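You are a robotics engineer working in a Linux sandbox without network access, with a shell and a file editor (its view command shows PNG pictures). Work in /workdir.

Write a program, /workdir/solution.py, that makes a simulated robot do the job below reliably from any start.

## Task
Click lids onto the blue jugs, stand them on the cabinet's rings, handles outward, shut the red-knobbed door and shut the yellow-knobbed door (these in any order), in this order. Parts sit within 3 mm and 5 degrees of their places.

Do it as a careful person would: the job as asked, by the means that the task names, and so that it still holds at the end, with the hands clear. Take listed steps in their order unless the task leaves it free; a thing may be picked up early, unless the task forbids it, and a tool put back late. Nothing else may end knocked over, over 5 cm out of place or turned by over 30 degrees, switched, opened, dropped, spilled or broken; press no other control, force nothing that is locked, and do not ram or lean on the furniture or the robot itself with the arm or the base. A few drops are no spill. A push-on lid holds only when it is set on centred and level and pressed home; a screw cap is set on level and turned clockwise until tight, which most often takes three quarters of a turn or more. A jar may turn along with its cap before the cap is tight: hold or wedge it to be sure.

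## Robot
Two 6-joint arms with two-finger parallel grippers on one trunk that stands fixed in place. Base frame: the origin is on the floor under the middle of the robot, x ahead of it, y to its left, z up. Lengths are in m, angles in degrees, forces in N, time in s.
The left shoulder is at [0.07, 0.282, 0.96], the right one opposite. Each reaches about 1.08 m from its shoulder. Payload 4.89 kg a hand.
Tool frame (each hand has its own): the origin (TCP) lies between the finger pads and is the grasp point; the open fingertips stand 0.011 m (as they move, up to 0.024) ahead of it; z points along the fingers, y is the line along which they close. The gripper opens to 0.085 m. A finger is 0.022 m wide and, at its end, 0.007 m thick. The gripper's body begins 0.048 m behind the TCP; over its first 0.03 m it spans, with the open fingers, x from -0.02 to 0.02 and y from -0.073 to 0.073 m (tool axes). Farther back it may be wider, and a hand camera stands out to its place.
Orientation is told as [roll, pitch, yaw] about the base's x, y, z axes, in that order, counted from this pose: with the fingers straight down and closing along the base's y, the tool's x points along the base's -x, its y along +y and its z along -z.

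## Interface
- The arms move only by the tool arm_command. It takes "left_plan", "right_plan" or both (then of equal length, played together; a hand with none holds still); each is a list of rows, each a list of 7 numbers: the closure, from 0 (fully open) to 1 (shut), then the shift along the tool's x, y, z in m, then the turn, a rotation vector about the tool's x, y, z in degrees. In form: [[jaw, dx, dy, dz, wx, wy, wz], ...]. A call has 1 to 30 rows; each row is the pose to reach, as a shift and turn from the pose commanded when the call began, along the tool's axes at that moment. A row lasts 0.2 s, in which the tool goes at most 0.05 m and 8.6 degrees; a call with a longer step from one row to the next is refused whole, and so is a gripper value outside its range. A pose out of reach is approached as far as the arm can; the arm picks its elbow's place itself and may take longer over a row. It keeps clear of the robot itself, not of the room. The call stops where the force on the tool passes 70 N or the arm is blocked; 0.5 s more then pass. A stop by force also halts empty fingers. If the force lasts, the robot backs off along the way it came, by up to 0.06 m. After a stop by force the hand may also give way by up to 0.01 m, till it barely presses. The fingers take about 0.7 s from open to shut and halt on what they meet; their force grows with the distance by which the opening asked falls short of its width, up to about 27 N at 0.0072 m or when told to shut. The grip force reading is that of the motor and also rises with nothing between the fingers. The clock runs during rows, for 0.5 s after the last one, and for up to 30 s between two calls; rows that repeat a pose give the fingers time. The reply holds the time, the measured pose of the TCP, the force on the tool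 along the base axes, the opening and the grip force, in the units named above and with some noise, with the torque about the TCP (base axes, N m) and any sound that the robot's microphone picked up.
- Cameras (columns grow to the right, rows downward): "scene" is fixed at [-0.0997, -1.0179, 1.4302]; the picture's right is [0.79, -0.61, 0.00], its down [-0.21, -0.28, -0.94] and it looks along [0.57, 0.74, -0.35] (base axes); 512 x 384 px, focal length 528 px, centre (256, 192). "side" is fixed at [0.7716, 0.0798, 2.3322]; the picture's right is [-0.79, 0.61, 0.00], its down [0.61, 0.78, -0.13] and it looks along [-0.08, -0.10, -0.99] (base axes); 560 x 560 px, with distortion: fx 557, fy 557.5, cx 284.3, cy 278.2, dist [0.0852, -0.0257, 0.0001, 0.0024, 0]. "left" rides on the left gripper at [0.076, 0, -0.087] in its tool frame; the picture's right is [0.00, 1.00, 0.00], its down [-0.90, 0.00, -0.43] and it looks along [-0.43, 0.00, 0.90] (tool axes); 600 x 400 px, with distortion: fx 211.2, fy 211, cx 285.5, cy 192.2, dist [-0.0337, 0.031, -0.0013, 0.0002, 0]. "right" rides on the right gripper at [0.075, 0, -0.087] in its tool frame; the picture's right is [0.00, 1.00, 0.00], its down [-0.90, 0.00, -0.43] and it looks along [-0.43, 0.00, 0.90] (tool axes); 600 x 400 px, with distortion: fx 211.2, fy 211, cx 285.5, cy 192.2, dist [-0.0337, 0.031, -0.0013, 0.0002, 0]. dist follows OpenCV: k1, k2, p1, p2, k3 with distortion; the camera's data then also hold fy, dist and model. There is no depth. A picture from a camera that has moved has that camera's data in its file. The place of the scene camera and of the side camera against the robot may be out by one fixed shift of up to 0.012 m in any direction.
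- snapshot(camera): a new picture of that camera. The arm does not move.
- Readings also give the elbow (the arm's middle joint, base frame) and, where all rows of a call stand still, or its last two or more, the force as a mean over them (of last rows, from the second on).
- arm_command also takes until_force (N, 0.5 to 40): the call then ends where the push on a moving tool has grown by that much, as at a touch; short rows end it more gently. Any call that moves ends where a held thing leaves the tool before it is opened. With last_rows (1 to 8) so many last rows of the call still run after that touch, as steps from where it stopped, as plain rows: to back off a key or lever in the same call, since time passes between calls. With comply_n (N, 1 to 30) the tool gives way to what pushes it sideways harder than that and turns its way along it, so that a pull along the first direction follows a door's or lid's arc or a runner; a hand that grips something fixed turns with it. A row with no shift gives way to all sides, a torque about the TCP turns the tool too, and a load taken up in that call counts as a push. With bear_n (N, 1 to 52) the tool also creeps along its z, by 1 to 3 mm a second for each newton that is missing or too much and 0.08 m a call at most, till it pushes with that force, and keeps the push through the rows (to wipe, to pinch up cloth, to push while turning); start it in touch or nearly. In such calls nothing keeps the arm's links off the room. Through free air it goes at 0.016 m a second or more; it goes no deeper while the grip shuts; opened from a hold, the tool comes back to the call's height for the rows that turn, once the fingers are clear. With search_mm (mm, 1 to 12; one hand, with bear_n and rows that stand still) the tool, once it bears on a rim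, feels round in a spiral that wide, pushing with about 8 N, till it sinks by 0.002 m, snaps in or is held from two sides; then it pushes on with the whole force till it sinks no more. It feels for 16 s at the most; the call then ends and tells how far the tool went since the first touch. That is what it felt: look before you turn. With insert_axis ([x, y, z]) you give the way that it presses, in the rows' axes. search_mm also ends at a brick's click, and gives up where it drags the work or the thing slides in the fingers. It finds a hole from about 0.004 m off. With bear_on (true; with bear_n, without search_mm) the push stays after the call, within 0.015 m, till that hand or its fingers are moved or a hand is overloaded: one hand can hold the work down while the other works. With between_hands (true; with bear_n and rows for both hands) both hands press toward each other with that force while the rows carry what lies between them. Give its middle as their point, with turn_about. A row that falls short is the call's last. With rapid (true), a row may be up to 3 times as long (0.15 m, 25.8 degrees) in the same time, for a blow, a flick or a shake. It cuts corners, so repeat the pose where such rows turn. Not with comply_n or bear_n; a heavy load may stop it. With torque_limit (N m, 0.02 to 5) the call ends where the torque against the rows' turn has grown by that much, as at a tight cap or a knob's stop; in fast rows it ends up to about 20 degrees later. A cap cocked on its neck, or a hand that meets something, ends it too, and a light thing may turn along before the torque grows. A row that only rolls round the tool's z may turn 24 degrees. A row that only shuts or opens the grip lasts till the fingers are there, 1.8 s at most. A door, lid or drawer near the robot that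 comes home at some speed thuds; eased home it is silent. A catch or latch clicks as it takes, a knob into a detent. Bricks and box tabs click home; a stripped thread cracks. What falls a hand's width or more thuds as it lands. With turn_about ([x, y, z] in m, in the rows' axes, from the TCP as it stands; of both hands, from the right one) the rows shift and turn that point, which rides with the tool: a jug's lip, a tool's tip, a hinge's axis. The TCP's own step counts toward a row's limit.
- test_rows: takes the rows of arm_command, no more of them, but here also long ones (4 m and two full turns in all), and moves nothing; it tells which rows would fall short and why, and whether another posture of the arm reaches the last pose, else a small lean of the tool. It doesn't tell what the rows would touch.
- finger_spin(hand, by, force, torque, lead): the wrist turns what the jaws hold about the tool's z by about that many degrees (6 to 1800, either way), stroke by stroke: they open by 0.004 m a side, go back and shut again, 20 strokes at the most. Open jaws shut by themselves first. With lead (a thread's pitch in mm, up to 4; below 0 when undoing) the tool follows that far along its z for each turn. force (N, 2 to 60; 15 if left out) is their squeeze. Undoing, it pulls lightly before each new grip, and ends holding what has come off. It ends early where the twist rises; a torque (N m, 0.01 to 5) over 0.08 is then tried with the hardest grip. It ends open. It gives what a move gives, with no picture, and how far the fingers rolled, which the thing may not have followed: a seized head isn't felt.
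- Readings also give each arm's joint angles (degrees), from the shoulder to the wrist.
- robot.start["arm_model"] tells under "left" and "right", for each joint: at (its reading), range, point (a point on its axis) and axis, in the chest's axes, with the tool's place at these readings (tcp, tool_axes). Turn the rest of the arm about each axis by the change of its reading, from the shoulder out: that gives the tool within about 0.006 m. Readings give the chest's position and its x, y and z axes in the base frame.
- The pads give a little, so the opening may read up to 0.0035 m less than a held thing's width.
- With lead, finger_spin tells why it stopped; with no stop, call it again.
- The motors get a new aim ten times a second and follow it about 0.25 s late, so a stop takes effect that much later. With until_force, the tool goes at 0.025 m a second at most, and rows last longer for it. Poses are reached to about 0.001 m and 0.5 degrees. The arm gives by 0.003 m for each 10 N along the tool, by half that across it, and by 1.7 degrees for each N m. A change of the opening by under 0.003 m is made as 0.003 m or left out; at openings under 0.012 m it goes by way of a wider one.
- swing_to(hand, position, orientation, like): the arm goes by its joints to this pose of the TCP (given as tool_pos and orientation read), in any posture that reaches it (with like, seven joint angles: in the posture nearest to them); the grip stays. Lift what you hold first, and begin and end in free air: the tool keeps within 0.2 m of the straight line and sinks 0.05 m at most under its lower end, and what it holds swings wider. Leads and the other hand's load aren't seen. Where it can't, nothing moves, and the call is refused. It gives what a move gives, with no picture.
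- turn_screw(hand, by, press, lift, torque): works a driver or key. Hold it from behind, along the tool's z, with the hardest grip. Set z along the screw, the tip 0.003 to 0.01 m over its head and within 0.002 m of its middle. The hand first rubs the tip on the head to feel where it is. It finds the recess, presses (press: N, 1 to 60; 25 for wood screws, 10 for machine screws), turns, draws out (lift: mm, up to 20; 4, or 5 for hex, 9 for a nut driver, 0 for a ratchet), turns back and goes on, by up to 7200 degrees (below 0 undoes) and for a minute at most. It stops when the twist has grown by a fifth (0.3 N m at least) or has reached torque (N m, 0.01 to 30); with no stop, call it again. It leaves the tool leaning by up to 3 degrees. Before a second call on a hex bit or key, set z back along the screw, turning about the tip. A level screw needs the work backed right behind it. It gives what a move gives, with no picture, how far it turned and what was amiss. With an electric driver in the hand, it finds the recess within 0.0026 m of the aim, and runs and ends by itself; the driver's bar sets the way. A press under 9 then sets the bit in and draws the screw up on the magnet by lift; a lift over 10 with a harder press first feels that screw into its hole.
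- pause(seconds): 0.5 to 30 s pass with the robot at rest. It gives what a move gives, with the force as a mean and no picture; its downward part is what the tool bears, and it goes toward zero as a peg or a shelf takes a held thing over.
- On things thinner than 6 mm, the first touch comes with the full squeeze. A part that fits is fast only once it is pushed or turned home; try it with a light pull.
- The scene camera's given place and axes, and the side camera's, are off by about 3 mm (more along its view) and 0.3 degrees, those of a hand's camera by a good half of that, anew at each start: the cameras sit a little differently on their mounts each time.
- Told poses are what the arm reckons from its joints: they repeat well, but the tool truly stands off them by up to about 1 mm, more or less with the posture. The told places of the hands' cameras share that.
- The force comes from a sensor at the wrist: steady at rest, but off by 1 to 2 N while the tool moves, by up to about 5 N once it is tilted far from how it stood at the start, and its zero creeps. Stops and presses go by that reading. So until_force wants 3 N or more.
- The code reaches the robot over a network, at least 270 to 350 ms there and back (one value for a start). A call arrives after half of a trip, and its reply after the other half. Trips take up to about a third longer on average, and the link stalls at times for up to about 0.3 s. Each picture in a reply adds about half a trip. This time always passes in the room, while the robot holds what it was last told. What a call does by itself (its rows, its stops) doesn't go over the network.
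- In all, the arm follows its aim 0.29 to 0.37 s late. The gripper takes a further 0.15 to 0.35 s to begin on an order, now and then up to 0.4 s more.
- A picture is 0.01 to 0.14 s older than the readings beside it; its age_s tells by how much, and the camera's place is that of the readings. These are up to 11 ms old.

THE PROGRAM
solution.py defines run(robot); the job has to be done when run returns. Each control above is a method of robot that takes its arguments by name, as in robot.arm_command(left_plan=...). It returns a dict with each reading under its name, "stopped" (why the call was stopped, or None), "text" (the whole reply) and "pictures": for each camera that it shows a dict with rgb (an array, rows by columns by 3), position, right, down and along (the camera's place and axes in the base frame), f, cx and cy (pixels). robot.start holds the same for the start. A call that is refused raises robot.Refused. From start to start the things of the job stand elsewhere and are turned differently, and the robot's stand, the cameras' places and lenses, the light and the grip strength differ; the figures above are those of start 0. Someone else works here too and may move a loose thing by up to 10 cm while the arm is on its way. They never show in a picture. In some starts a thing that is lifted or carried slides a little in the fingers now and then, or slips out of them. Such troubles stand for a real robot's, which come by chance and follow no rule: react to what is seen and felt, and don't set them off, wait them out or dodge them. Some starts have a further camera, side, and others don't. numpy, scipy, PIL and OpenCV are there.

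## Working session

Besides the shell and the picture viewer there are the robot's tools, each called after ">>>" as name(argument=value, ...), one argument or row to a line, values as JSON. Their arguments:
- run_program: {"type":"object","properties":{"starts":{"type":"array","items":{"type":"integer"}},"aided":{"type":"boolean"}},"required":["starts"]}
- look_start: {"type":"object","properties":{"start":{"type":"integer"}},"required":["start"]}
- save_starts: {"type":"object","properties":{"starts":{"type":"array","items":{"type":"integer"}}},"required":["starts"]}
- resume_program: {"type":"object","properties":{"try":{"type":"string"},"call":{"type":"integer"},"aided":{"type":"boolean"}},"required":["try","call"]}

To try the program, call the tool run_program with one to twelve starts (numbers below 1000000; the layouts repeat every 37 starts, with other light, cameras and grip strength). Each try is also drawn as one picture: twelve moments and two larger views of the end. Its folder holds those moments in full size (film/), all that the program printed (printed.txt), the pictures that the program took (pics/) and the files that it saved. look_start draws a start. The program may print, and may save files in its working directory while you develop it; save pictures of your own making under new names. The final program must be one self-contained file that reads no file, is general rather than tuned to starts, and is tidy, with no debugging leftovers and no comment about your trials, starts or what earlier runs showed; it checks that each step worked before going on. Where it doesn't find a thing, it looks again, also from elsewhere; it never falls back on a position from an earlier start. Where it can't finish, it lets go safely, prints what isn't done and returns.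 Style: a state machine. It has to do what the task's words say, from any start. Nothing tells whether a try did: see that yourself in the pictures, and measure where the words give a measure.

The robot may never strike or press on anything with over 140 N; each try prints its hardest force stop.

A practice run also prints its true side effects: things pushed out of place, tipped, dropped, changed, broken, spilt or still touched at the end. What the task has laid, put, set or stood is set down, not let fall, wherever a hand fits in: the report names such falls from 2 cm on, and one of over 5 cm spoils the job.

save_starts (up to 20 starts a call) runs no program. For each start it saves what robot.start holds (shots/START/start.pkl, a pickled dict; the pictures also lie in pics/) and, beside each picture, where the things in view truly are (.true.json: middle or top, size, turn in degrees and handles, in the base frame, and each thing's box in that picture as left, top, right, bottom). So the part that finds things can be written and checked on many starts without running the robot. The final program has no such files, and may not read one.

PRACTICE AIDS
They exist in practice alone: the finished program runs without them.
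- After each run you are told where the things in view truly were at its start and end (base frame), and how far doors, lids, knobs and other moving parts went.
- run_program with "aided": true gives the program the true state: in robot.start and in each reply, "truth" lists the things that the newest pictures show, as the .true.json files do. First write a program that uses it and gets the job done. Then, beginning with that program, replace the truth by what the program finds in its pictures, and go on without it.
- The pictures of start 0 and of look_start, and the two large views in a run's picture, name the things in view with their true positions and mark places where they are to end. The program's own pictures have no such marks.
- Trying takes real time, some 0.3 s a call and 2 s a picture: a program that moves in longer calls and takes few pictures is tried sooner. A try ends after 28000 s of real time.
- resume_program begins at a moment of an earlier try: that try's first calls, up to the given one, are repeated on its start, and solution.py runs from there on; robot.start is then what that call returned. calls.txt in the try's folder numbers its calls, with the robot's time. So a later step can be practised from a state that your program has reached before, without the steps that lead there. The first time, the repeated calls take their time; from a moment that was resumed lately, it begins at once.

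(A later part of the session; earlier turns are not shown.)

```bash
cd /workdir/dev; cat p2_world.py
```

```text
# ------------------------------------------------------------------------------ the scene's model


@dataclass(eq=False)
class Solid:
    """A box with half sizes, grown by a radius in its own x and y."""
    pose: np.ndarray
    half: tuple
    radius: float = 0.0
    support: bool = False

    def distance(self, points):
        pose = self.pose.astype(np.float32)
        out = np.abs((points - pose[:3, 3]) @ pose[:3, :3]) - np.float32(self.half)
        x, y, z = out[..., 0], out[..., 1], out[..., 2]
        flat = (np.hypot(np.maximum(x, 0), np.maximum(y, 0))
                + np.minimum(np.maximum(x, y), 0) - np.float32(self.radius))
        return np.hypot(np.maximum(flat, 0), np.maximum(z, 0)) + np.minimum(np.maximum(flat, z), 0)


def box(frame, x, y, z, support=False):
    low, high = np.sort(np.array([x, y, z], float), axis=1).T
    return Solid(frame @ shift(*(low + high) / 2), tuple((high - low) / 2), 0.0, support)


def drum(frame, radius, low, high):
    return Solid(frame @ shift(z=(low + high) / 2), (0.0, 0.0, (high - low) / 2), radius)


def rod(a, b, radius):
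    frame = shift(*a)
    frame[:3, :3] = Rotation.align_vectors([b - a], [Z])[0].as_matrix()
    return drum(frame, radius, -radius, np.linalg.norm(b - a) + radius)


@dataclass(eq=False)
class Lid:
    pose: np.ndarray
    failures: Counter = field(default_factory=Counter)  # by hand and kind of grasp
    left: list = field(default_factory=list)  # the poses that it was taken from
    missed: bool = False  # a close look did not find it at its pose

    @property
    def middle(self):
        return apply(self.pose, [0.0, 0.0, LID_FLANGE])

    def turn_tab(self, degrees):
        self.pose = self.pose @ turn(Z, degrees)

    def solids(self):
        return [drum(self.pose, LID_RADIUS, 0.0, 0.029),
                box(self.pose, (-TAB_LENGTH / 2, TAB_LENGTH / 2), (-TAB_WIDTH / 2, TAB_WIDTH / 2),
                    (0.029, LID_HEIGHT))]

    def spheres(self):
        return np.c_[np.r_[circle(0.032, 0.012, 12), [[0.0, 0.0, 0.012]]], np.full(13, 0.0125)]


@dataclass(eq=False)
class Jug:
    pose: np.ndarray
    tab: float = None  # the turn of its lid's tab from the handle; None without a lid
    clicked: bool = False
    placed: bool = False
    failures: Counter = field(default_factory=Counter)
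    left: list = field(default_factory=list)
    missed: bool = False

    @property
    def upright(self):
        return tilt_of(self.pose) < 30.0

    @property
    def lidded(self):
        return self.tab is not None

    @property
    def middle(self):
        return apply(self.pose, [0.0, 0.0, JUG_HEIGHT / 2])

    def turn_tab(self, degrees):
        self.tab += degrees

    def seat(self):
        """The pose of its lid in its own frame."""
        return standing(0.0, 0.0, LID_SEAT, self.tab or 0.0)

    def solids(self):
        half = HANDLE_WIDTH / 2
        parts = [drum(self.pose, jug_radius(0.07), 0.0, 0.07),
                 drum(self.pose, JUG_RIM_RADIUS + 0.001, 0.07, JUG_HEIGHT),
                 box(self.pose, (0.04, 0.084), (-half, half), (0.13, 0.145)),
                 box(self.pose, (0.072, 0.087), (-half, half), (0.045, 0.13))]
        return parts + (Lid(self.pose @ self.seat()).solids() if self.lidded else [])

    def spheres(self):
        parts = [[[0.0, 0.0, h, jug_radius(h)] for h in (0.037, 0.06, 0.083, 0.104)],
                 np.c_[circle(0.024, 0.012, 8), np.full(8, 0.012)],
                 np.c_[circle(0.032, 0.136, 10), np.full(10, 0.015)],
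                 [[r, 0.0, h, 0.011] for r, h in HANDLE[1:, :2]]]
        if self.lidded:
            parts.append([[0.0, 0.0, LID_SEAT + 0.03, 0.02]])
        return np.concatenate(parts)


@dataclass
class Scene:
    cabinet: np.ndarray = None
    doors: dict = field(default_factory=lambda: dict.fromkeys(DOOR_SIDE, DOOR_STOP))
    jugs: list = field(default_factory=list)
    lids: list = field(default_factory=list)
    surveyed: bool = True

    def local(self, points):
        return apply(inverse(self.cabinet), points)

    def door_frame(self, colour, angle=None):
        """Origin at the hinge's foot, x along the door, y out of its outer face (mirrored for one door)."""
        side = DOOR_SIDE[colour]
        angle = self.doors[colour] if angle is None else angle
        return (self.cabinet @ shift(side * CABINET_HALF_WIDTH) @ turn(Z, side * angle)
                @ np.diag([-side, -1.0, 1.0, 1.0]))

    def door_solids(self, colour, angle=None):
        frame = self.door_frame(colour, angle)
        along, out, up = KNOB
        return [box(frame, (0.0, DOOR_WIDTH), (0.0, DOOR_THICKNESS), (0.0, CABINET_HEIGHT)),
                box(frame, (along - 0.013, along + 0.013), (0.0, out + 0.008), (up - 0.013, up + 0.013))]

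    def ring(self, index):
        """The pose of a jug that stands on a ring with its handle outward."""
        return self.cabinet @ standing(*RING_SPOTS[index], CABINET_FLOOR, -90.0)

    def nearest_ring(self, jug):
        return min(map(self.ring, range(len(RING_SPOTS))), key=lambda ring: gap(ring, jug.pose)[0])

    def free_rings(self, jug):
        """The numbers of the rings that no other jug stands on."""
        return [index for index in range(len(RING_SPOTS))
                if all(gap(self.ring(index), other.pose)[0] > 0.05 for other in self.jugs if other is not jug)]

    def inside(self, points):
        x, y, _ = np.moveaxis(self.local(points), -1, 0)
        return (abs(x) < CABINET_HALF_WIDTH) & (0.0 < y) & (y < CABINET_DEPTH)

    def top_under(self, points, radius=0.0):
        """The height of what a thing with a foot of that radius stands on at each point."""
        x, y, _ = np.moveaxis(self.local(points), -1, 0)
        on_board = (abs(x) < BOARD_X + radius) & (BOARD_Y[0] - radius < y) & (y < BOARD_Y[1] + radius)
        return self.cabinet[2, 3] + self.inside(points) * CABINET_FLOOR - ~on_board * BOARD_THICKNESS

    def rests(self, thing):
        """Whether a thing's pose has it down on a top."""
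        spheres = moved(thing.pose, thing.spheres())
        return (spheres[:, 2] - spheres[:, 3] - self.top_under(spheres[:, :3])).min() < 0.008

    def steady(self, jug):
        """Whether a jug stands well away from the board's edge, so that it can be pressed on."""
        tops = self.top_under(apply(jug.pose, circle(0.02, 0.0, 8)))
        return jug.upright and tilt_of(jug.pose) < 3.0 and np.ptp(tops) == 0.0

    def walls(self):
        frame, wide, inner = self.cabinet, CABINET_HALF_WIDTH, CABINET_HALF_WIDTH - CABINET_WALL
        depth, height = (0.0, CABINET_DEPTH), (0.0, CABINET_HEIGHT)
        return [box(frame, (-wide, -inner), depth, height), box(frame, (inner, wide), depth, height),
                box(frame, (-wide, wide), (CABINET_DEPTH - 0.008, CABINET_DEPTH), height)]

    def screens(self, without=()):
        """What may hide a thing from a camera."""
        rail = box(self.cabinet, (-CABINET_HALF_WIDTH, CABINET_HALF_WIDTH), (0.0, CABINET_WALL),
                   (CABINET_HEIGHT - 0.013, CABINET_HEIGHT))
        doors = [self.door_solids(colour)[0] for colour in DOOR_SIDE if colour not in without]
        things = [solid for thing in self.jugs + self.lids if thing not in without for solid in thing.solids()[:2]]
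        return self.walls() + [rail] + doors + things

    def furniture(self):
        """The cabinet, what it stands on, and the parts of the room that the arms keep out of."""
        frame, wide, table = self.cabinet, CABINET_HALF_WIDTH, -BOARD_THICKNESS
        return self.walls() + [
            box(frame, (-wide, wide), (0.0, CABINET_DEPTH), (CABINET_HEIGHT - 0.013, CABINET_HEIGHT)),
            box(frame, (-wide, wide), (0.0, CABINET_DEPTH), (-0.1, CABINET_FLOOR), support=True),
            box(frame, (-BOARD_X, BOARD_X), BOARD_Y, (-0.1, 0.0), support=True),
            box(frame, (-BOARD_X, BOARD_X), (BOARD_Y[1] - 0.01, BOARD_Y[1]), (0.0, 0.012), support=True),
            box(frame, (-1.5, 1.5), (TABLE_EDGE, 1.0), (-0.7, table), support=True),
            box(frame, (-0.45, 1.5), (0.27, 1.0), (table, 0.22)),
            box(frame, (-1.5, -0.45), (0.29, 1.0), (table, 0.03)),
            box(frame, (0.60, 1.5), (-1.5, TABLE_EDGE), (-0.7, 1.5))]

    def solids(self, without=()):
        if self.cabinet is None:
            return [box(np.eye(4), (0.3, 2.0), (-2.0, 2.0), (0.0, 1.02))]
        solids = self.furniture()
        if not self.surveyed:
            solids.append(box(self.cabinet, (-1.0, 1.0), (TABLE_EDGE, 0.3), (0.0, LID_SEAT + LID_HEIGHT)))
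        for colour in DOOR_SIDE:
            if colour not in without:
                solids += self.door_solids(colour)
        for thing in self.jugs + self.lids:
            if thing not in without:
                solids += thing.solids()
        return solids


def clearance_of(points, radii, solids):
    """For each set of spheres, the least distance to the solids (cut off at 0.06 m)."""
    points, radii = points.astype(np.float32), radii.astype(np.float32)
    least = np.full(len(points), 0.06, np.float32)
    if not points.size:
        return least
    middle = (points.min(axis=1) + points.max(axis=1)) / 2
    extent = (np.linalg.norm(points - middle[:, None], axis=2) + radii).max(axis=1)
    for solid in solids:
        near = np.flatnonzero(solid.distance(middle) - extent < least)
        if near.size:
            least[near] = np.minimum(least[near], (solid.distance(points[near]) - radii).min(axis=1))
    return least


# ------------------------------------------------------------------------------ the robot's model

FULL_OPENING = 0.085


def tip_reach(opening):
    """How far the fingertips stand ahead of the TCP."""
    return np.sqrt(0.0571 ** 2 - (opening / 2 - 0.005) ** 2) - 0.0325


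def finger_spheres(opening):
    half, tip = opening / 2, tip_reach(opening)
    elbow = np.interp(opening, [0.0, 0.045, FULL_OPENING], [0.056, 0.061, 0.063]), tip - 0.096
    knuckle = half + 0.024, tip - 0.052
    one = np.concatenate([
        [[x, half + 0.0055, tip - back, 0.0058] for x in (-0.0055, 0.0055) for back in (0.005, 0.017, 0.03)],
        [[0.0, half + 0.012, tip - 0.042, 0.012]],
        *[beads((x, *knuckle), (x, *elbow), 0.009, 4) for x in (-0.009, 0.009)]])
    return np.r_[one, one * [1, -1, 1, 1]]


HAND_SPHERES = np.concatenate([
    beads((0, -0.02, -0.07), (0, 0.02, -0.07), 0.024, 3),
    beads((0, 0, -0.105), (0, 0, -0.205), 0.042, 5),
    beads((0.083, 0, -0.101), (0.05, 0, -0.118), 0.02, 2),
    [[-0.043, y, z, 0.017] for y in (-0.01, 0.01) for z in (-0.096, -0.112)]])


class Kinematics:
    """Closed-form inverse kinematics of one arm, with the elbow up and the wrist not flipped."""

    def __init__(self, model, chest):
        points = apply(chest, model['point'])
        across = unit(chest[:3, :3] @ model['axis'][1])
        self.sign = np.sign(model['axis'][0][2])
        self.base = points[0]

        def flat(vector):
            return np.linalg.norm(vector - (vector @ across) * across)

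        tcp, fingers = apply(chest, model['tcp']), chest[:3, :3] @ model['tool_axes'][2]
        link = unit(chest[:3, :3] @ model['axis'][5])
        self.upper, self.fore = flat(points[3] - points[1]), flat(points[4] - points[3])
        self.link = abs((tcp - points[4]) @ link)
        self.tool = (tcp - points[5]) @ fingers
        self.offset = (points[5] - self.base) @ across
        self.limits = np.delete(np.array(model['range']), 2, axis=0) + [6.0, -6.0]
        self.limits[2, 0] = 14.0
        self.limits[4] = 22.0, 158.0

    def solve(self, poses):
        """Joint angles, whether they are allowed, and the arm's corner points for each pose."""
        fingers = poses[:, :3, 2]
        wrist = poses[:, :3, 3] - self.tool * fingers - self.base
        out = np.hypot(wrist[:, 0], wrist[:, 1])
        swing = np.arctan2(wrist[:, 1], wrist[:, 0]) - np.arcsin(np.clip(self.offset / out, -1, 1))
        ahead = np.stack([np.cos(swing), np.sin(swing), 0 * swing], 1)
        across = np.cross(Z, ahead)
        link = unit(np.cross(fingers, across))
        joint = wrist - self.link * link
        reach, height = np.sum(joint * ahead, 1), joint[:, 2]
        cosine = (reach ** 2 + height ** 2 - self.upper ** 2 - self.fore ** 2) / (2 * self.upper * self.fore)
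        elbow = np.arccos(np.clip(cosine, -1, 1))
        shoulder = np.arctan2(reach, height) - np.arctan2(self.fore * np.sin(elbow),
                                                          self.upper + self.fore * np.cos(elbow))

        def about(axis, a, b):
            return np.arctan2(np.sum(np.cross(a, b) * axis, 1), np.sum(a * b, 1))

        angles = np.degrees(np.stack([
            self.sign * swing, shoulder, elbow,
            shoulder + elbow - np.arctan2(np.sum(link * ahead, 1), link[:, 2]) + np.pi / 2,
            np.pi / 2 - self.sign * about(link, np.cross(across, link), fingers),
            self.sign * about(fingers, -link, poses[:, :3, 0])], 1))
        angles[:, 3] = wrap(angles[:, 3] - 100.0) + 100.0
        allowed = np.all((angles > self.limits[:, 0]) & (angles < self.limits[:, 1]), 1) & (out > 0.19)
        bend = self.upper * (np.sin(shoulder)[:, None] * ahead + np.cos(shoulder)[:, None] * Z)
        inward = self.offset * across
        corners = self.base + np.stack([inward, bend + inward, bend, joint - 1.1 * inward,
                                        joint - 0.02 * link, wrist + 0.02 * link], 1)
        return angles, allowed, corners

    @staticmethod
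    def spheres(corners):
        """The middles and radii of spheres round the upper arm, the forearm and the wrist."""
        rows = [(0, 1, 0.062, 6), (2, 3, 0.052, 8), (3, 4, 0.048, 4), (4, 5, 0.048, 4)]
        points = [np.linspace(corners[:, a], corners[:, b], count, axis=1) for a, b, _, count in rows]
        return np.concatenate(points, 1), np.concatenate([np.full(n, r) for _, _, r, n in rows])

    def solids(self, pose):
        corners = self.solve(pose[None])[2][0]
        return [rod(corners[a], corners[a + 1], 0.065) for a in range(5)] + [
            drum(pose, 0.1, -self.tool - 0.06, 0.03)]


def trunk_solids(chest, arms):
    return [box(chest, (-0.1, 0.155), (-0.55, 0.55), (-0.22, -0.155)), drum(chest, 0.07, -1.0, 1.0)] + [
        drum(shift(*arm.base), 0.075, -0.17, 0.08) for arm in arms]


class Space:
    """Where one arm, with its fingers' opening and its load, can go among solids."""

    MARGIN = 0.022

    def __init__(self, kinematics, solids, trunk, opening, load=None):
        self.kinematics, self.solids, self.trunk = kinematics, solids, trunk
        self.fingers = finger_spheres(opening)
        self.load = np.zeros((0, 4)) if load is None else load

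    def clearance(self, poses, touching=False):
        """The room left at each pose, -1 where it is out of reach. With touching, the load and
        the fingers may come down to what supports things."""
        _, allowed, corners = self.kinematics.solve(poses)
        room = np.full(len(poses), -1.0)
        poses, corners = poses[allowed], corners[allowed]
        arm, arm_radii = self.kinematics.spheres(corners)
        solids = self.solids + self.trunk
        upright = [solid for solid in solids if not solid.support]
        hand = apply(poses, HAND_SPHERES[:, :3])
        load = apply(poses, self.load[:, :3])
        parts = [clearance_of(arm[:, :6], arm_radii[:6], self.solids),
                 clearance_of(arm[:, 6:], arm_radii[6:], solids),
                 clearance_of(hand, HAND_SPHERES[:, 3], solids),
                 clearance_of(apply(poses, self.fingers[:, :3]), self.fingers[:, 3],
                              upright if touching else solids),
                 clearance_of(load, self.load[:, 3], upright if touching else solids)]
        ends = np.concatenate([hand, load[:, :4]], 1)
        radii = np.r_[HAND_SPHERES[:, 3], self.load[:4, 3]]
        own = np.linalg.norm(ends[:, :, None] - arm[:, None, :13], axis=3) - radii[:, None] - arm_radii[:13]
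        room[allowed] = np.min(parts + [own.min(axis=(1, 2), initial=1.0)], axis=0)
        return room

    def line_room(self, a, b, touching=False):
        """The poses on the straight way from a to b and the room at each; -1 where a joint would jump."""
        poses = np.concatenate([a[None], between(a, b, 0.012, 3.0)])
        angles, allowed, _ = self.kinematics.solve(poses)
        if not allowed[1:].all() or np.abs(np.diff(angles, axis=0)).max() > 15.0:
            return poses, np.full(len(poses), -1.0)
        return poses, self.clearance(poses, touching)

    def route(self, start, goal, turn_weight=0.002):
        """Way points to the goal, with two corners at most and room to spare; None if there are none."""
        ends = np.array([start, goal])
        end_room = self.clearance(ends)
        if end_room[1] < 0.0:
            return None

        def free(a, b):
            poses, room = self.line_room(a, b)
            distance, angle = gap(poses[:, None], ends[None])
            needed = (end_room - 0.002 + 0.1 * (distance + 0.001 * angle)).min(axis=1)
            return bool(np.all(room[1:] >= np.clip(needed[1:], -0.01, self.MARGIN)))

        def length(a, b):
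            distance, angle = gap(a, b)
            return np.hypot(distance, turn_weight * angle)

        if free(start, goal):
            return [goal]
        nodes = self.corners(start, goal)
        first, last = length(nodes, start), length(nodes, goal)
        cost = first[:, None] + length(nodes[:, None], nodes[None]) + last[None] + 0.05
        cost[np.diag_indices(len(nodes))] -= 0.05
        cost[gap(nodes[:, None], nodes[None])[1] > 170.0] = np.inf
        leaves, arrives = {}, {}
        for _ in range(1500):
            i, j = np.unravel_index(np.argmin(cost), cost.shape) if cost.size else (None, None)
            if i is None or not np.isfinite(cost[i, j]):
                break
            if i not in leaves:
                leaves[i] = free(start, nodes[i])
            if leaves[i] and j not in arrives:
                arrives[j] = free(nodes[j], goal)
            if not leaves[i]:
                cost[i] = np.inf
            elif not arrives[j]:
                cost[:, j] = np.inf
            elif i == j or free(nodes[i], nodes[j]):
                return [nodes[i], goal] if i == j else [nodes[i], nodes[j], goal]
            else:
                cost[i, j] = np.inf
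        return None

    def corners(self, start, goal, count=260):
        """Free poses to route through; they keep the load as level as it is at one of the ends."""
        rng = np.random.default_rng(0)
        nodes = []
        for end in (start, goal):
            inward = unit((self.kinematics.base - end[:3, 3]) * [1, 1, 0])
            for up, back in itertools.product((0.0, 0.05, 0.1, 0.16, 0.23, 0.3), (0.0, 0.08, 0.16)):
                nodes += [shift(*(up * Z + back * inward)) @ end, shift(z=up) @ end @ shift(z=-back - 0.05)]
        low = np.minimum(start[:3, 3], goal[:3, 3]) - [0.25, 0.25, 0.0]
        high = np.maximum(start[:3, 3], goal[:3, 3]) + [0.12, 0.2, 0.3]
        for _ in range(4 * count):
            end = (start, goal)[rng.integers(2)]
            if not len(self.load) and rng.random() < 0.3:
                end = FINGERS_DOWN
            node = turn(Z, rng.choice([0.0, rng.normal(0.0, 40.0), rng.uniform(-180.0, 180.0)])) @ end
            node[:3, 3] = rng.uniform(low, high)
            nodes.append(node)
        nodes = np.array(nodes)
        return nodes[self.clearance(nodes) > self.MARGIN][:count]
```

```bash
cd /workdir/dev; cat p3_plans.py
```

```text
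# ---------------------------------------------------------------------------- grasps and transfers


@dataclass(eq=False)
class Grasp:
    kind: str
    tool: np.ndarray  # the tool's pose in the thing's frame
    opening: float  # of the fingers on their way in and out
    width: float  # of what they close on
    cost: float


def tab_grasps(seat=np.eye(4)):
    grasps = []
    for heading, lean in itertools.product((0, 180), (0, 15, -15, 28, -28, 40)):
        sine, cosine = np.sin(np.radians(lean)), np.cos(np.radians(lean))
        height = 0.030 + 0.011 * abs(sine) + tip_reach(TAB_WIDTH) * cosine
        tool = seat @ turn(Z, heading) @ hand_pose((-0.017 * sine, 0.0, height), 0.0, lean)
        grasps.append(Grasp('tab', tool, 0.04, TAB_WIDTH, (lean / 40) ** 2 + 0.2 * (lean < 0)))
    return grasps


def handle_grasps():
    """Pinches of the handle's two edges at its bend, where the jug can't swing between the pads."""
    return [Grasp('shelve' if lean > 50 else 'handle',
                  hand_pose((0.074, 0.0, 0.133), 180.0, lean, roll) @ shift(z=-0.001 - 0.003 * (lean < 50)),
                  0.042, HANDLE_WIDTH, abs(lean - 65) / 30 if lean > 50 else 0.4)
            for lean, roll in [(65, 0), (55, 0), (73, 0), (40, 0), (25, 0), (10, 0), (25, 180), (10, 180)]]


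def rim_grasps():
    grasps = []
    for azimuth, way, lean in itertools.product((60, 90, 120, 150, 210, 240, 270, 300), (90, -90),
                                                (0, 15, -15, 30, -30, 45, -45)):
        depth = 0.010 / np.cos(np.radians(lean)) + 0.0055 * abs(np.tan(np.radians(lean)))
        tool = (turn(Z, azimuth) @ hand_pose((0.0435, 0.0, JUG_HEIGHT - 0.009), way, lean)
                @ shift(z=depth - tip_reach(0.0)))
        grasps.append(Grasp('rim', tool, 0.03, 0.002, 0.8 + (lean / 45) ** 2 / 2 + 0.4 * (120 < azimuth < 240)))
    return grasps


def flat_grasps():
    """Pinches of the handle's inner and outer face, from beside the jug."""
    grasps = []
    for side, roll, lean in itertools.product((1, -1), (0, 180), (135, 120, 105, 90, 75, 60, 45, 35)):
        sine, cosine = np.sin(np.radians(lean)), abs(np.cos(np.radians(lean)))
        tool = hand_pose((0.0815, -side * 0.006, 0.092), side * -90.0, lean, roll)
        tool = tool @ shift(z=-tip_reach(HANDLE_THICKNESS) - 0.0077 * cosine / sine)
        grasps.append(Grasp('flat', tool, 0.032, HANDLE_THICKNESS, 0.9 + abs(lean - 60) / 150))
    return grasps


def body_grasps():
    """Grips across the body of a lying jug, near its foot."""
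    return [Grasp('body', turn(Z, azimuth) @ hand_pose((0.0, 0.0, 0.035), 180.0, 90.0, roll) @ shift(z=-0.001),
                  FULL_OPENING, 2 * jug_radius(0.035), 2.0)
            for azimuth in (90, 114, 135, 180, 225, 246, 270) for roll in (0, 180)]


def grasps_of(thing):
    if isinstance(thing, Lid):
        return tab_grasps()
    grasps = flat_grasps() + (handle_grasps() if thing.upright else body_grasps())
    if not thing.lidded:
        return grasps + rim_grasps()
    return grasps + (tab_grasps(thing.seat()) if thing.upright else [])


@dataclass(eq=False)
class Transfer:
    """One pick and place; with onto, that of a lid to that jug."""
    hand: object
    thing: object
    grasp: Grasp
    target: np.ndarray
    cost: float
    onto: Jug = None


class Planner:
    """Chooses the hand, the grasp and the place for each move of a thing."""

    LEAST_ROOM = 0.003
    WAY_IN = 0.06
    LIFT = 0.03
    SEAT_LIFT = 0.045
    SHELF_LIFT = 0.02
    SHELF_WAY = 0.165
    VIEW_RAY = 12.0  # from the fingers' direction to the middle of the camera's free view
    DOOR_PUSH = (0.15, DOOR_THICKNESS + 0.014, CABINET_HEIGHT - 0.018)

    def __init__(self, scene, hands, trunk):
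        self.scene, self.hands, self.trunk = scene, hands, trunk

    def space(self, hand, opening, load=None, without=(), parked=True):
        """The free space of a hand; the other one counts as parked or as where it is."""
        other = next(h for h in self.hands if h is not hand)
        solids = self.scene.solids(without) + other.kinematics.solids(other.park if parked else other.pose)
        return Space(hand.kinematics, solids, self.trunk, opening, load)

    def way_out(self, pose):
        """The poses that a thing passes on its straight ways up from where it rests."""
        if pose[2, 3] > self.scene.cabinet[2, 3] + 0.1:
            return [shift(z=self.SEAT_LIFT) @ pose]
        if not self.scene.inside(pose[:3, 3]):
            return [shift(z=self.LIFT) @ pose]
        raised = shift(z=self.SHELF_LIFT) @ pose
        return [raised, shift(*-self.SHELF_WAY * self.scene.cabinet[:3, 1]) @ raised]

    def prices(self, hand, thing, grasps, poses, without=()):
        """For each pose and grasp, the cost of taking or leaving the thing there; inf if it can't be done."""
        poses = np.reshape(poses, (-1, 4, 4))
        clear = np.reshape([self.way_out(pose)[-1] for pose in poses], (-1, 4, 4))
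        tools = np.reshape([grasp.tool for grasp in grasps], (-1, 4, 4))
        held = poses[:, None] @ tools
        room = np.full(held.shape[:2], 0.06)
        for opening in {grasp.opening for grasp in grasps}:
            space = self.space(hand, opening, without=(thing, *without))
            for passed in (held, clear[:, None] @ tools, held @ shift(z=-self.WAY_IN),
                           held @ shift(z=-self.WAY_IN / 2)):
                left = (room > self.LEAST_ROOM) & [grasp.opening == opening for grasp in grasps]
                room[left] = np.minimum(room[left], space.clearance(passed[left], touching=True))
        angles = hand.kinematics.solve(held.reshape(-1, 4, 4))[0].reshape(*room.shape, 6)
        strain = np.maximum(35.0 - angles[..., 2], 0.0) / 30 + np.maximum(abs(angles[..., 5]) - 150, 0.0) / 20
        own = [grasp.cost / 2 + 0.4 * thing.failures[hand, grasp.kind] for grasp in grasps]
        return np.where(room > self.LEAST_ROOM, own + strain + np.maximum(0.025 - room, 0.0) * 50, np.inf)

    def spots(self, thing, upright=True):
        """Free poses on the board and on the table to leave a thing in, and what each costs."""
        scene = self.scene
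        if upright:
            places = ([(x, -0.085, 0.0) for x in RING_SPOTS[:, 0]]
                      + [(s * x, y, 0.3) for s in (1, -1) for x in (0.3, 0.37, 0.49, 0.56)
                         for y in (-0.125, -0.06, 0.01, 0.08)])
            turns = [(heading,) for heading in range(-180, 180, 30)]
            feet = circle(JUG_FOOT_RADIUS + 0.012, 0.0, 8)
        else:
            places = [(s * x, y, 0.3) for s in (1, -1) for x in (0.32, 0.55, 0.62) for y in (-0.08, 0.0, 0.08)]
            turns = list(itertools.product(range(-180, 180, 30), ('left', 'right')))
            feet = [(r, 0.0, h) for r in (0.0, 0.095) for h in (-0.01, JUG_HEIGHT + 0.01)]
        poses, costs = [], []
        for (x, y, cost), turned in itertools.product(places, turns):
            top = scene.top_under(apply(scene.cabinet, (x, y, 0.0)))
            pose = scene.cabinet @ (standing if upright else lying)(x, y, top - scene.cabinet[2, 3], *turned)
            corners = apply(pose, feet)
            if np.all(scene.top_under(corners) == top) and scene.local(corners)[:, 1].min() > TABLE_EDGE + 0.02:
                poses.append(pose)
                costs.append(cost)
        poses, spheres = np.array(poses), thing.spheres()
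        solids = [solid for solid in scene.solids((thing,)) + self.trunk if not solid.support]
        room = clearance_of(apply(poses, spheres[:, :3]), spheres[:, 3], solids)
        costs = np.array(costs) + (0.06 - room) * 10
        good = room > Space.MARGIN
        for pose in [thing.pose, *thing.left]:
            distance, angle = gap(poses, pose)
            good &= (distance > 0.03) | (angle > 20.0)
        return poses[good], costs[good]

    def transfers(self, thing, poses, rest):
        """The transfers that take a thing to one of the poses, given what each pose costs afterward."""
        poses, rest = poses[np.isfinite(rest)], rest[np.isfinite(rest)]
        distance, angle = gap(poses, thing.pose)
        moves = []
        for hand in self.hands if len(poses) else ():
            grasps = grasps_of(thing)
            taking = self.prices(hand, thing, grasps, thing.pose)[0]
            grasps = [grasp for grasp, price in zip(grasps, taking) if price < np.inf]
            total = self.prices(hand, thing, grasps, poses) + taking[taking < np.inf]
            total += (rest + 1.0 + 2.0 * distance + angle / 600)[:, None]
            moves += [Transfer(hand, thing, grasps[k], poses[i], total[i, k])
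                      for i, k in zip(*np.nonzero(total < np.inf))]
        return moves

    def onward_costs(self, jug, poses, goals, rest, grasps):
        """For each pose, what it costs to take the jug from there to the best of the goals."""
        goals, rest = goals[np.isfinite(rest)], rest[np.isfinite(rest)]
        costs = np.full(len(poses), np.inf)
        ways = 1.0 + 2.0 * gap(poses[:, None], goals[None])[0] + rest
        for hand in self.hands if len(goals) else ():
            taking = self.prices(hand, jug, grasps, poses)
            for k in np.flatnonzero(np.isfinite(taking).any(axis=0)):
                leaving = self.prices(hand, jug, grasps[k:k + 1], goals)[:, 0]
                costs = np.minimum(costs, taking[:, k] + (ways + leaving).min(axis=1))
        return costs

    def routable(self, move):
        """Whether the hand gets from its park to the thing, and with it to the target."""
        hand, thing, grasp = move.hand, move.thing, move.grasp
        loaded = self.space(hand, grasp.width, moved(inverse(grasp.tool), thing.spheres()), (thing,))
        start, end = (self.way_out(pose)[-1] @ grasp.tool for pose in (thing.pose, move.target))
        return loaded.route(start, end) is not None and self.space(hand, grasp.opening).route(
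            hand.park, thing.pose @ grasp.tool @ shift(z=-self.WAY_IN)) is not None

    def best(self, moves, sequel=None):
        """The cheapest move that can be routed and, with a sequel, after which that finds a next move."""
        misses = Counter()
        for move in sorted(moves, key=lambda move: move.cost):
            grasp, target = (move.hand, move.thing, move.grasp), move.target.tobytes()
            if misses[grasp] >= 2 or misses[target] or sum(misses.values()) >= 20:
                continue
            if not self.routable(move):
                misses[grasp] += 1
                continue
            before, move.thing.pose = move.thing.pose, move.target
            leads_on = sequel is None or sequel() is not None
            move.thing.pose = before
            if leads_on:
                return move
            misses[target] += 2
        return None

    def lid_transfers(self, jug, place):
        """The transfers of a loose lid onto a jug whose foot is at that place."""
        seats = np.array([standing(*place + LID_SEAT * Z, heading) for heading in range(-180, 180, 20)])
        moves, grasps = [], tab_grasps()
        for hand in self.hands:
            seating = self.prices(hand, Lid(np.eye(4)), grasps, seats, (jug,))
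            for lid in self.scene.lids if np.isfinite(seating).any() else ():
                distance, angle = gap(seats, lid.pose)
                total = (seating + self.prices(hand, lid, grasps, lid.pose)[0]
                         + (2.0 * distance + angle / 600 + jug.failures[hand, 'seat'])[:, None])
                moves += [Transfer(hand, lid, grasps[k], seats[i], total[i, k], jug)
                          for i, k in zip(*np.nonzero(total < np.inf))]
        return moves

    def lid_move(self, jugs):
        """A lid's transfer onto one of the jugs, chosen so that the other lids suit the other jugs."""
        lids, worst = self.scene.lids, 5.0
        moves = [move for jug in jugs if self.scene.steady(jug) for move in self.lid_transfers(jug, jug.pose[:3, 3])]
        pairs = {(jug, lid): min([m.cost for m in moves if m.onto is jug and m.thing is lid] + [worst])
                 for jug in jugs for lid in lids}
        for move in moves:
            others = [jug for jug in jugs if jug is not move.onto]
            move.cost = 1.1 * move.cost + min(
                sum(pairs[pair] for pair in zip(others, order))
                for order in itertools.permutations(lid for lid in lids if lid is not move.thing))
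        return self.best(moves)

    def standing_move(self, jug):
        """The first transfer toward standing a jug where one of the lids can go on it."""
        poses, costs = self.spots(jug)
        places, place_of = np.unique(poses[:, :3, 3].round(4), axis=0, return_inverse=True)
        seating = [min([move.cost for move in self.lid_transfers(jug, place)] + [np.inf]) for place in places]
        rest = costs + np.array(seating)[place_of.ravel()] / 2
        move = self.best(self.transfers(jug, poses, rest),
                         lambda: self.best(self.lid_transfers(jug, jug.pose[:3, 3])))
        if move is None:
            onward = self.onward_costs(jug, poses, poses, rest, handle_grasps() + rim_grasps()[::5])
            move = self.best(self.transfers(jug, poses, costs + onward))
        return move or self.turning_move(jug, poses, costs)

    def turning_move(self, jug, goals, rest):
        """A transfer that lays a lying jug down so that it can be stood up at one of the goals."""
        if jug.upright:
            return None
        poses, costs = self.spots(jug, upright=False)
        onward = self.onward_costs(jug, poses, goals, rest, flat_grasps())
        return self.best(self.transfers(jug, poses, costs + onward))

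    def shelving_move(self, jug):
        """The first transfer toward standing a jug on one of the free rings."""
        rings = self.scene.free_rings(jug)
        goals = np.reshape([self.scene.ring(index) for index in rings], (-1, 4, 4))
        goal_costs = np.array([0.5 * (index == 1) for index in rings])

        def direct():
            return self.best([move for move in self.transfers(jug, goals, goal_costs) if move.grasp.kind == 'shelve'])

        move = direct()
        if move is None:
            poses, costs = self.spots(jug)
            shelving = [grasp for grasp in handle_grasps() if grasp.kind == 'shelve']
            rest = costs + self.onward_costs(jug, poses, goals, goal_costs, shelving)
            move = self.best(self.transfers(jug, poses, rest), direct)
        if move is None:
            onward = self.onward_costs(jug, poses, poses, rest, handle_grasps() + tab_grasps(jug.seat()))
            move = self.best(self.transfers(jug, poses, costs + onward)) or self.turning_move(jug, poses, costs)
        return move

    def clearing_move(self, things):
        """A transfer that takes one of the things to a roomier place, out of the others' way."""
        return self.best([move for thing in things for move in self.transfers(thing, *self.spots(thing))])

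    def next_move(self):
        """The next transfer of the job, lids first; None if there is none that can be done."""
        scene = self.scene
        loose = sorted((jug for jug in scene.jugs if not jug.placed),
                       key=lambda jug: (not jug.upright, not scene.inside(jug.middle), abs(scene.local(jug.middle)[0])))
        bare = [jug for jug in loose if not jug.lidded]
        if bare and scene.lids:
            moves = itertools.chain([self.lid_move(bare)], map(self.standing_move, bare))
        else:
            moves = (self.shelving_move(jug) for jug in loose if jug.clicked)
        return next(filter(None, moves), None) or self.clearing_move(loose + scene.lids)

    def refuge(self, hand, grasp):
        """A transfer that leaves the load of a hand at the nearest free place; None if there is none."""
        thing = hand.load
        choices = [(thing.left[-1][None], [0.0]), self.spots(thing)]
        if isinstance(thing, Jug):
            poses, costs = self.spots(thing, upright=False)
            choices.append((poses, costs + 3.0))
        poses, costs = (np.concatenate(column) for column in zip(*choices))
        distance, angle = gap(poses, thing.pose)
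        costs = costs + self.prices(hand, thing, [grasp], poses)[:, 0] + 4.0 * distance + angle / 200
        for index in np.argsort(costs)[:8]:
            if costs[index] < np.inf and self.route(hand, hand.holding(self.way_out(poses[index])[-1])):
                return Transfer(hand, thing, grasp, poses[index], costs[index])
        return None

    def present_space(self, hand):
        """The free space of a hand as it is now, with its load."""
        if hand.load is None:
            return self.space(hand, hand.width, parked=False)
        return self.space(hand, hand.width, moved(hand.held, hand.load.spheres()), (hand.load,), parked=False)

    def route(self, hand, goal):
        """Way points from where a hand is to the goal; None if there are none."""
        space = self.present_space(hand)
        way = space.route(hand.aim, goal)
        if way is None and hand.load is None:
            legs = space.route(hand.park, goal), space.route(hand.aim, hand.park)
            way = legs[1] + legs[0] if all(legs) else None
        return way

    def way_back(self, hand):
        """The end of the short straight move that best frees a hand; None where it is free."""
        space, pose = self.present_space(hand), hand.aim
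        if space.clearance(pose[None])[0] > 0.015:
            return None
        ways = [-pose[:3, 2], Z, unit(Z - pose[:3, 2]), -self.scene.cabinet[:3, 1],
                unit(hand.kinematics.base - pose[:3, 3])]
        ends = [shift(*0.05 * way) @ pose for way in ways]
        rooms = [space.line_room(pose, end)[1] for end in ends]
        return ends[np.argmax([3.0 * room.min() + room.mean() for room in rooms])]

    def viewpoints(self, hand, points, distance, tilt, heading=None, near=None, without=()):
        """Tool poses from which the camera sees the points from about that distance, tilt (from
        straight down) and heading, the best first."""
        ray = turn(Y, -self.VIEW_RAY)[:3, 2]
        choices = np.array(list(itertools.product(range(-180, 180, 15), range(0, 71, 14), (1.0, 1.3))))
        poses = np.array([hand_pose(points.mean(axis=0), way, slant - self.VIEW_RAY)
                          @ shift(*-hand.eye - farther * distance * ray) for way, slant, farther in choices])
        ways, slants, farther = choices.T
        away, angle = gap(poses, hand.park if near is None else near)
        costs = abs(slants - tilt) / 50 + 2.0 * farther + 0.5 * away
        costs += angle / 400 if heading is None else abs(wrap(ways - heading)) / 80
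        free = np.flatnonzero(self.space(hand, hand.opening).clearance(poses) > Space.MARGIN)
        screens = self.scene.screens(without)
        costs[free] += [5.0 * hidden(apply(pose, hand.eye), points, screens).mean() for pose in poses[free]]
        return poses[free[np.argsort(costs[free])]]

    def past_load(self, view, points):
        """Tool poses near the present one from which the camera sees the points past its load, the best first."""
        hand = view.hand
        steps = np.concatenate([circle(radius, height, 12) for radius, height in ((0.06, 0.02), (0.085, 0.03))])
        poses = np.array([shift(*step) @ hand.aim for step in steps])
        poses = poses[self.present_space(hand).clearance(poses) > 0.015]
        merits = []
        for pose in poses:
            seen = apply(view.tool @ inverse(pose), points)
            ray = unit(seen.mean(axis=0) - view.camera[:3, 3])
            merits.append(view.sees(seen, hand.load.solids()).mean() - ray[2])
        return poses[np.argsort(np.negative(merits))]

    def door_sweeps(self, colour):
        """Hands with the poses in which their shut fingers push a door round to its frame, the best first."""
        scene = self.scene
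        angles = np.linspace(scene.doors[colour] + 12.0, 0.0, 25)
        spots = [apply(scene.door_frame(colour, angle), self.DOOR_PUSH) for angle in angles]
        body = np.r_[HAND_SPHERES, finger_spheres(0.0)[7:15]]
        sweeps = []
        for hand in self.hands:
            space = self.space(hand, 0.0, without=(colour,))
            for heading, lean in itertools.product(range(-180, 180, 15), (0, 15, 30)):
                poses = np.array([hand_pose(spot, heading, lean) @ shift(z=-0.017) for spot in spots])
                joints = hand.kinematics.solve(poses)[0]
                room = space.clearance(poses).min()
                if room > 0.005 and abs(np.diff(joints, axis=0)).max() < 15.0:
                    room = min(room, *(clearance_of(apply(pose[None], body[:, :3]), body[:, 3],
                                                    scene.door_solids(colour, angle))[0]
                                       for pose, angle in zip(poses[::4], angles[::4])))
                    sweeps.append((lean / 30 + max(0.02 - room, 0.0) * 100 + max(35.0 - joints[:, 2].min(), 0.0) / 20
                                   + abs(joints[:, 5]).max() / 300, hand, poses))
        return [sweep[1:] for sweep in sorted(sweeps, key=lambda sweep: sweep[0])]
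```

```bash
cd /workdir/runs; cat 013_start17/log.txt | cut -c1-220; echo; grep -n -B3 -A1 "TROUBLE" 013_start16/log.txt | cut -c1-220
```

```text
 find_cabinet #0 t=0 real=0 
    door red 109.4655794043015 [112.0]
    door yellow None [112.0]
 survey #8 t=17 real=13 
TROUBLE survey the left arm has no way out
 recover #24 t=61 real=52 
TROUBLE recover there is no way for the left arm
 recover #24 t=61 real=54 
TROUBLE recover there is no way for the left arm
 recover #24 t=61 real=57 
TROUBLE recover there is no way for the left arm
 recover #24 t=61 real=61 
TROUBLE recover there is no way for the left arm
 finish #24 t=61 real=67 
END {'trouble': 5} real=73

12-     Lid [ 125.4 -116.8    0. ]    err [-0.7 -0.6  0.4]  dyaw 1 tilt 0/0
13-     Lid [   0.1 -116.9    0. ]    err [-0.7 -0.3  0.4]  dyaw -1 tilt 0/0
14-     Lid [-262.2  120.     0. ]    err [-1.   0.   0.4]  dyaw 2 tilt 0/0
15:TROUBLE survey a jug nearby has left its place
16- recover #47 t=113 real=92 
```

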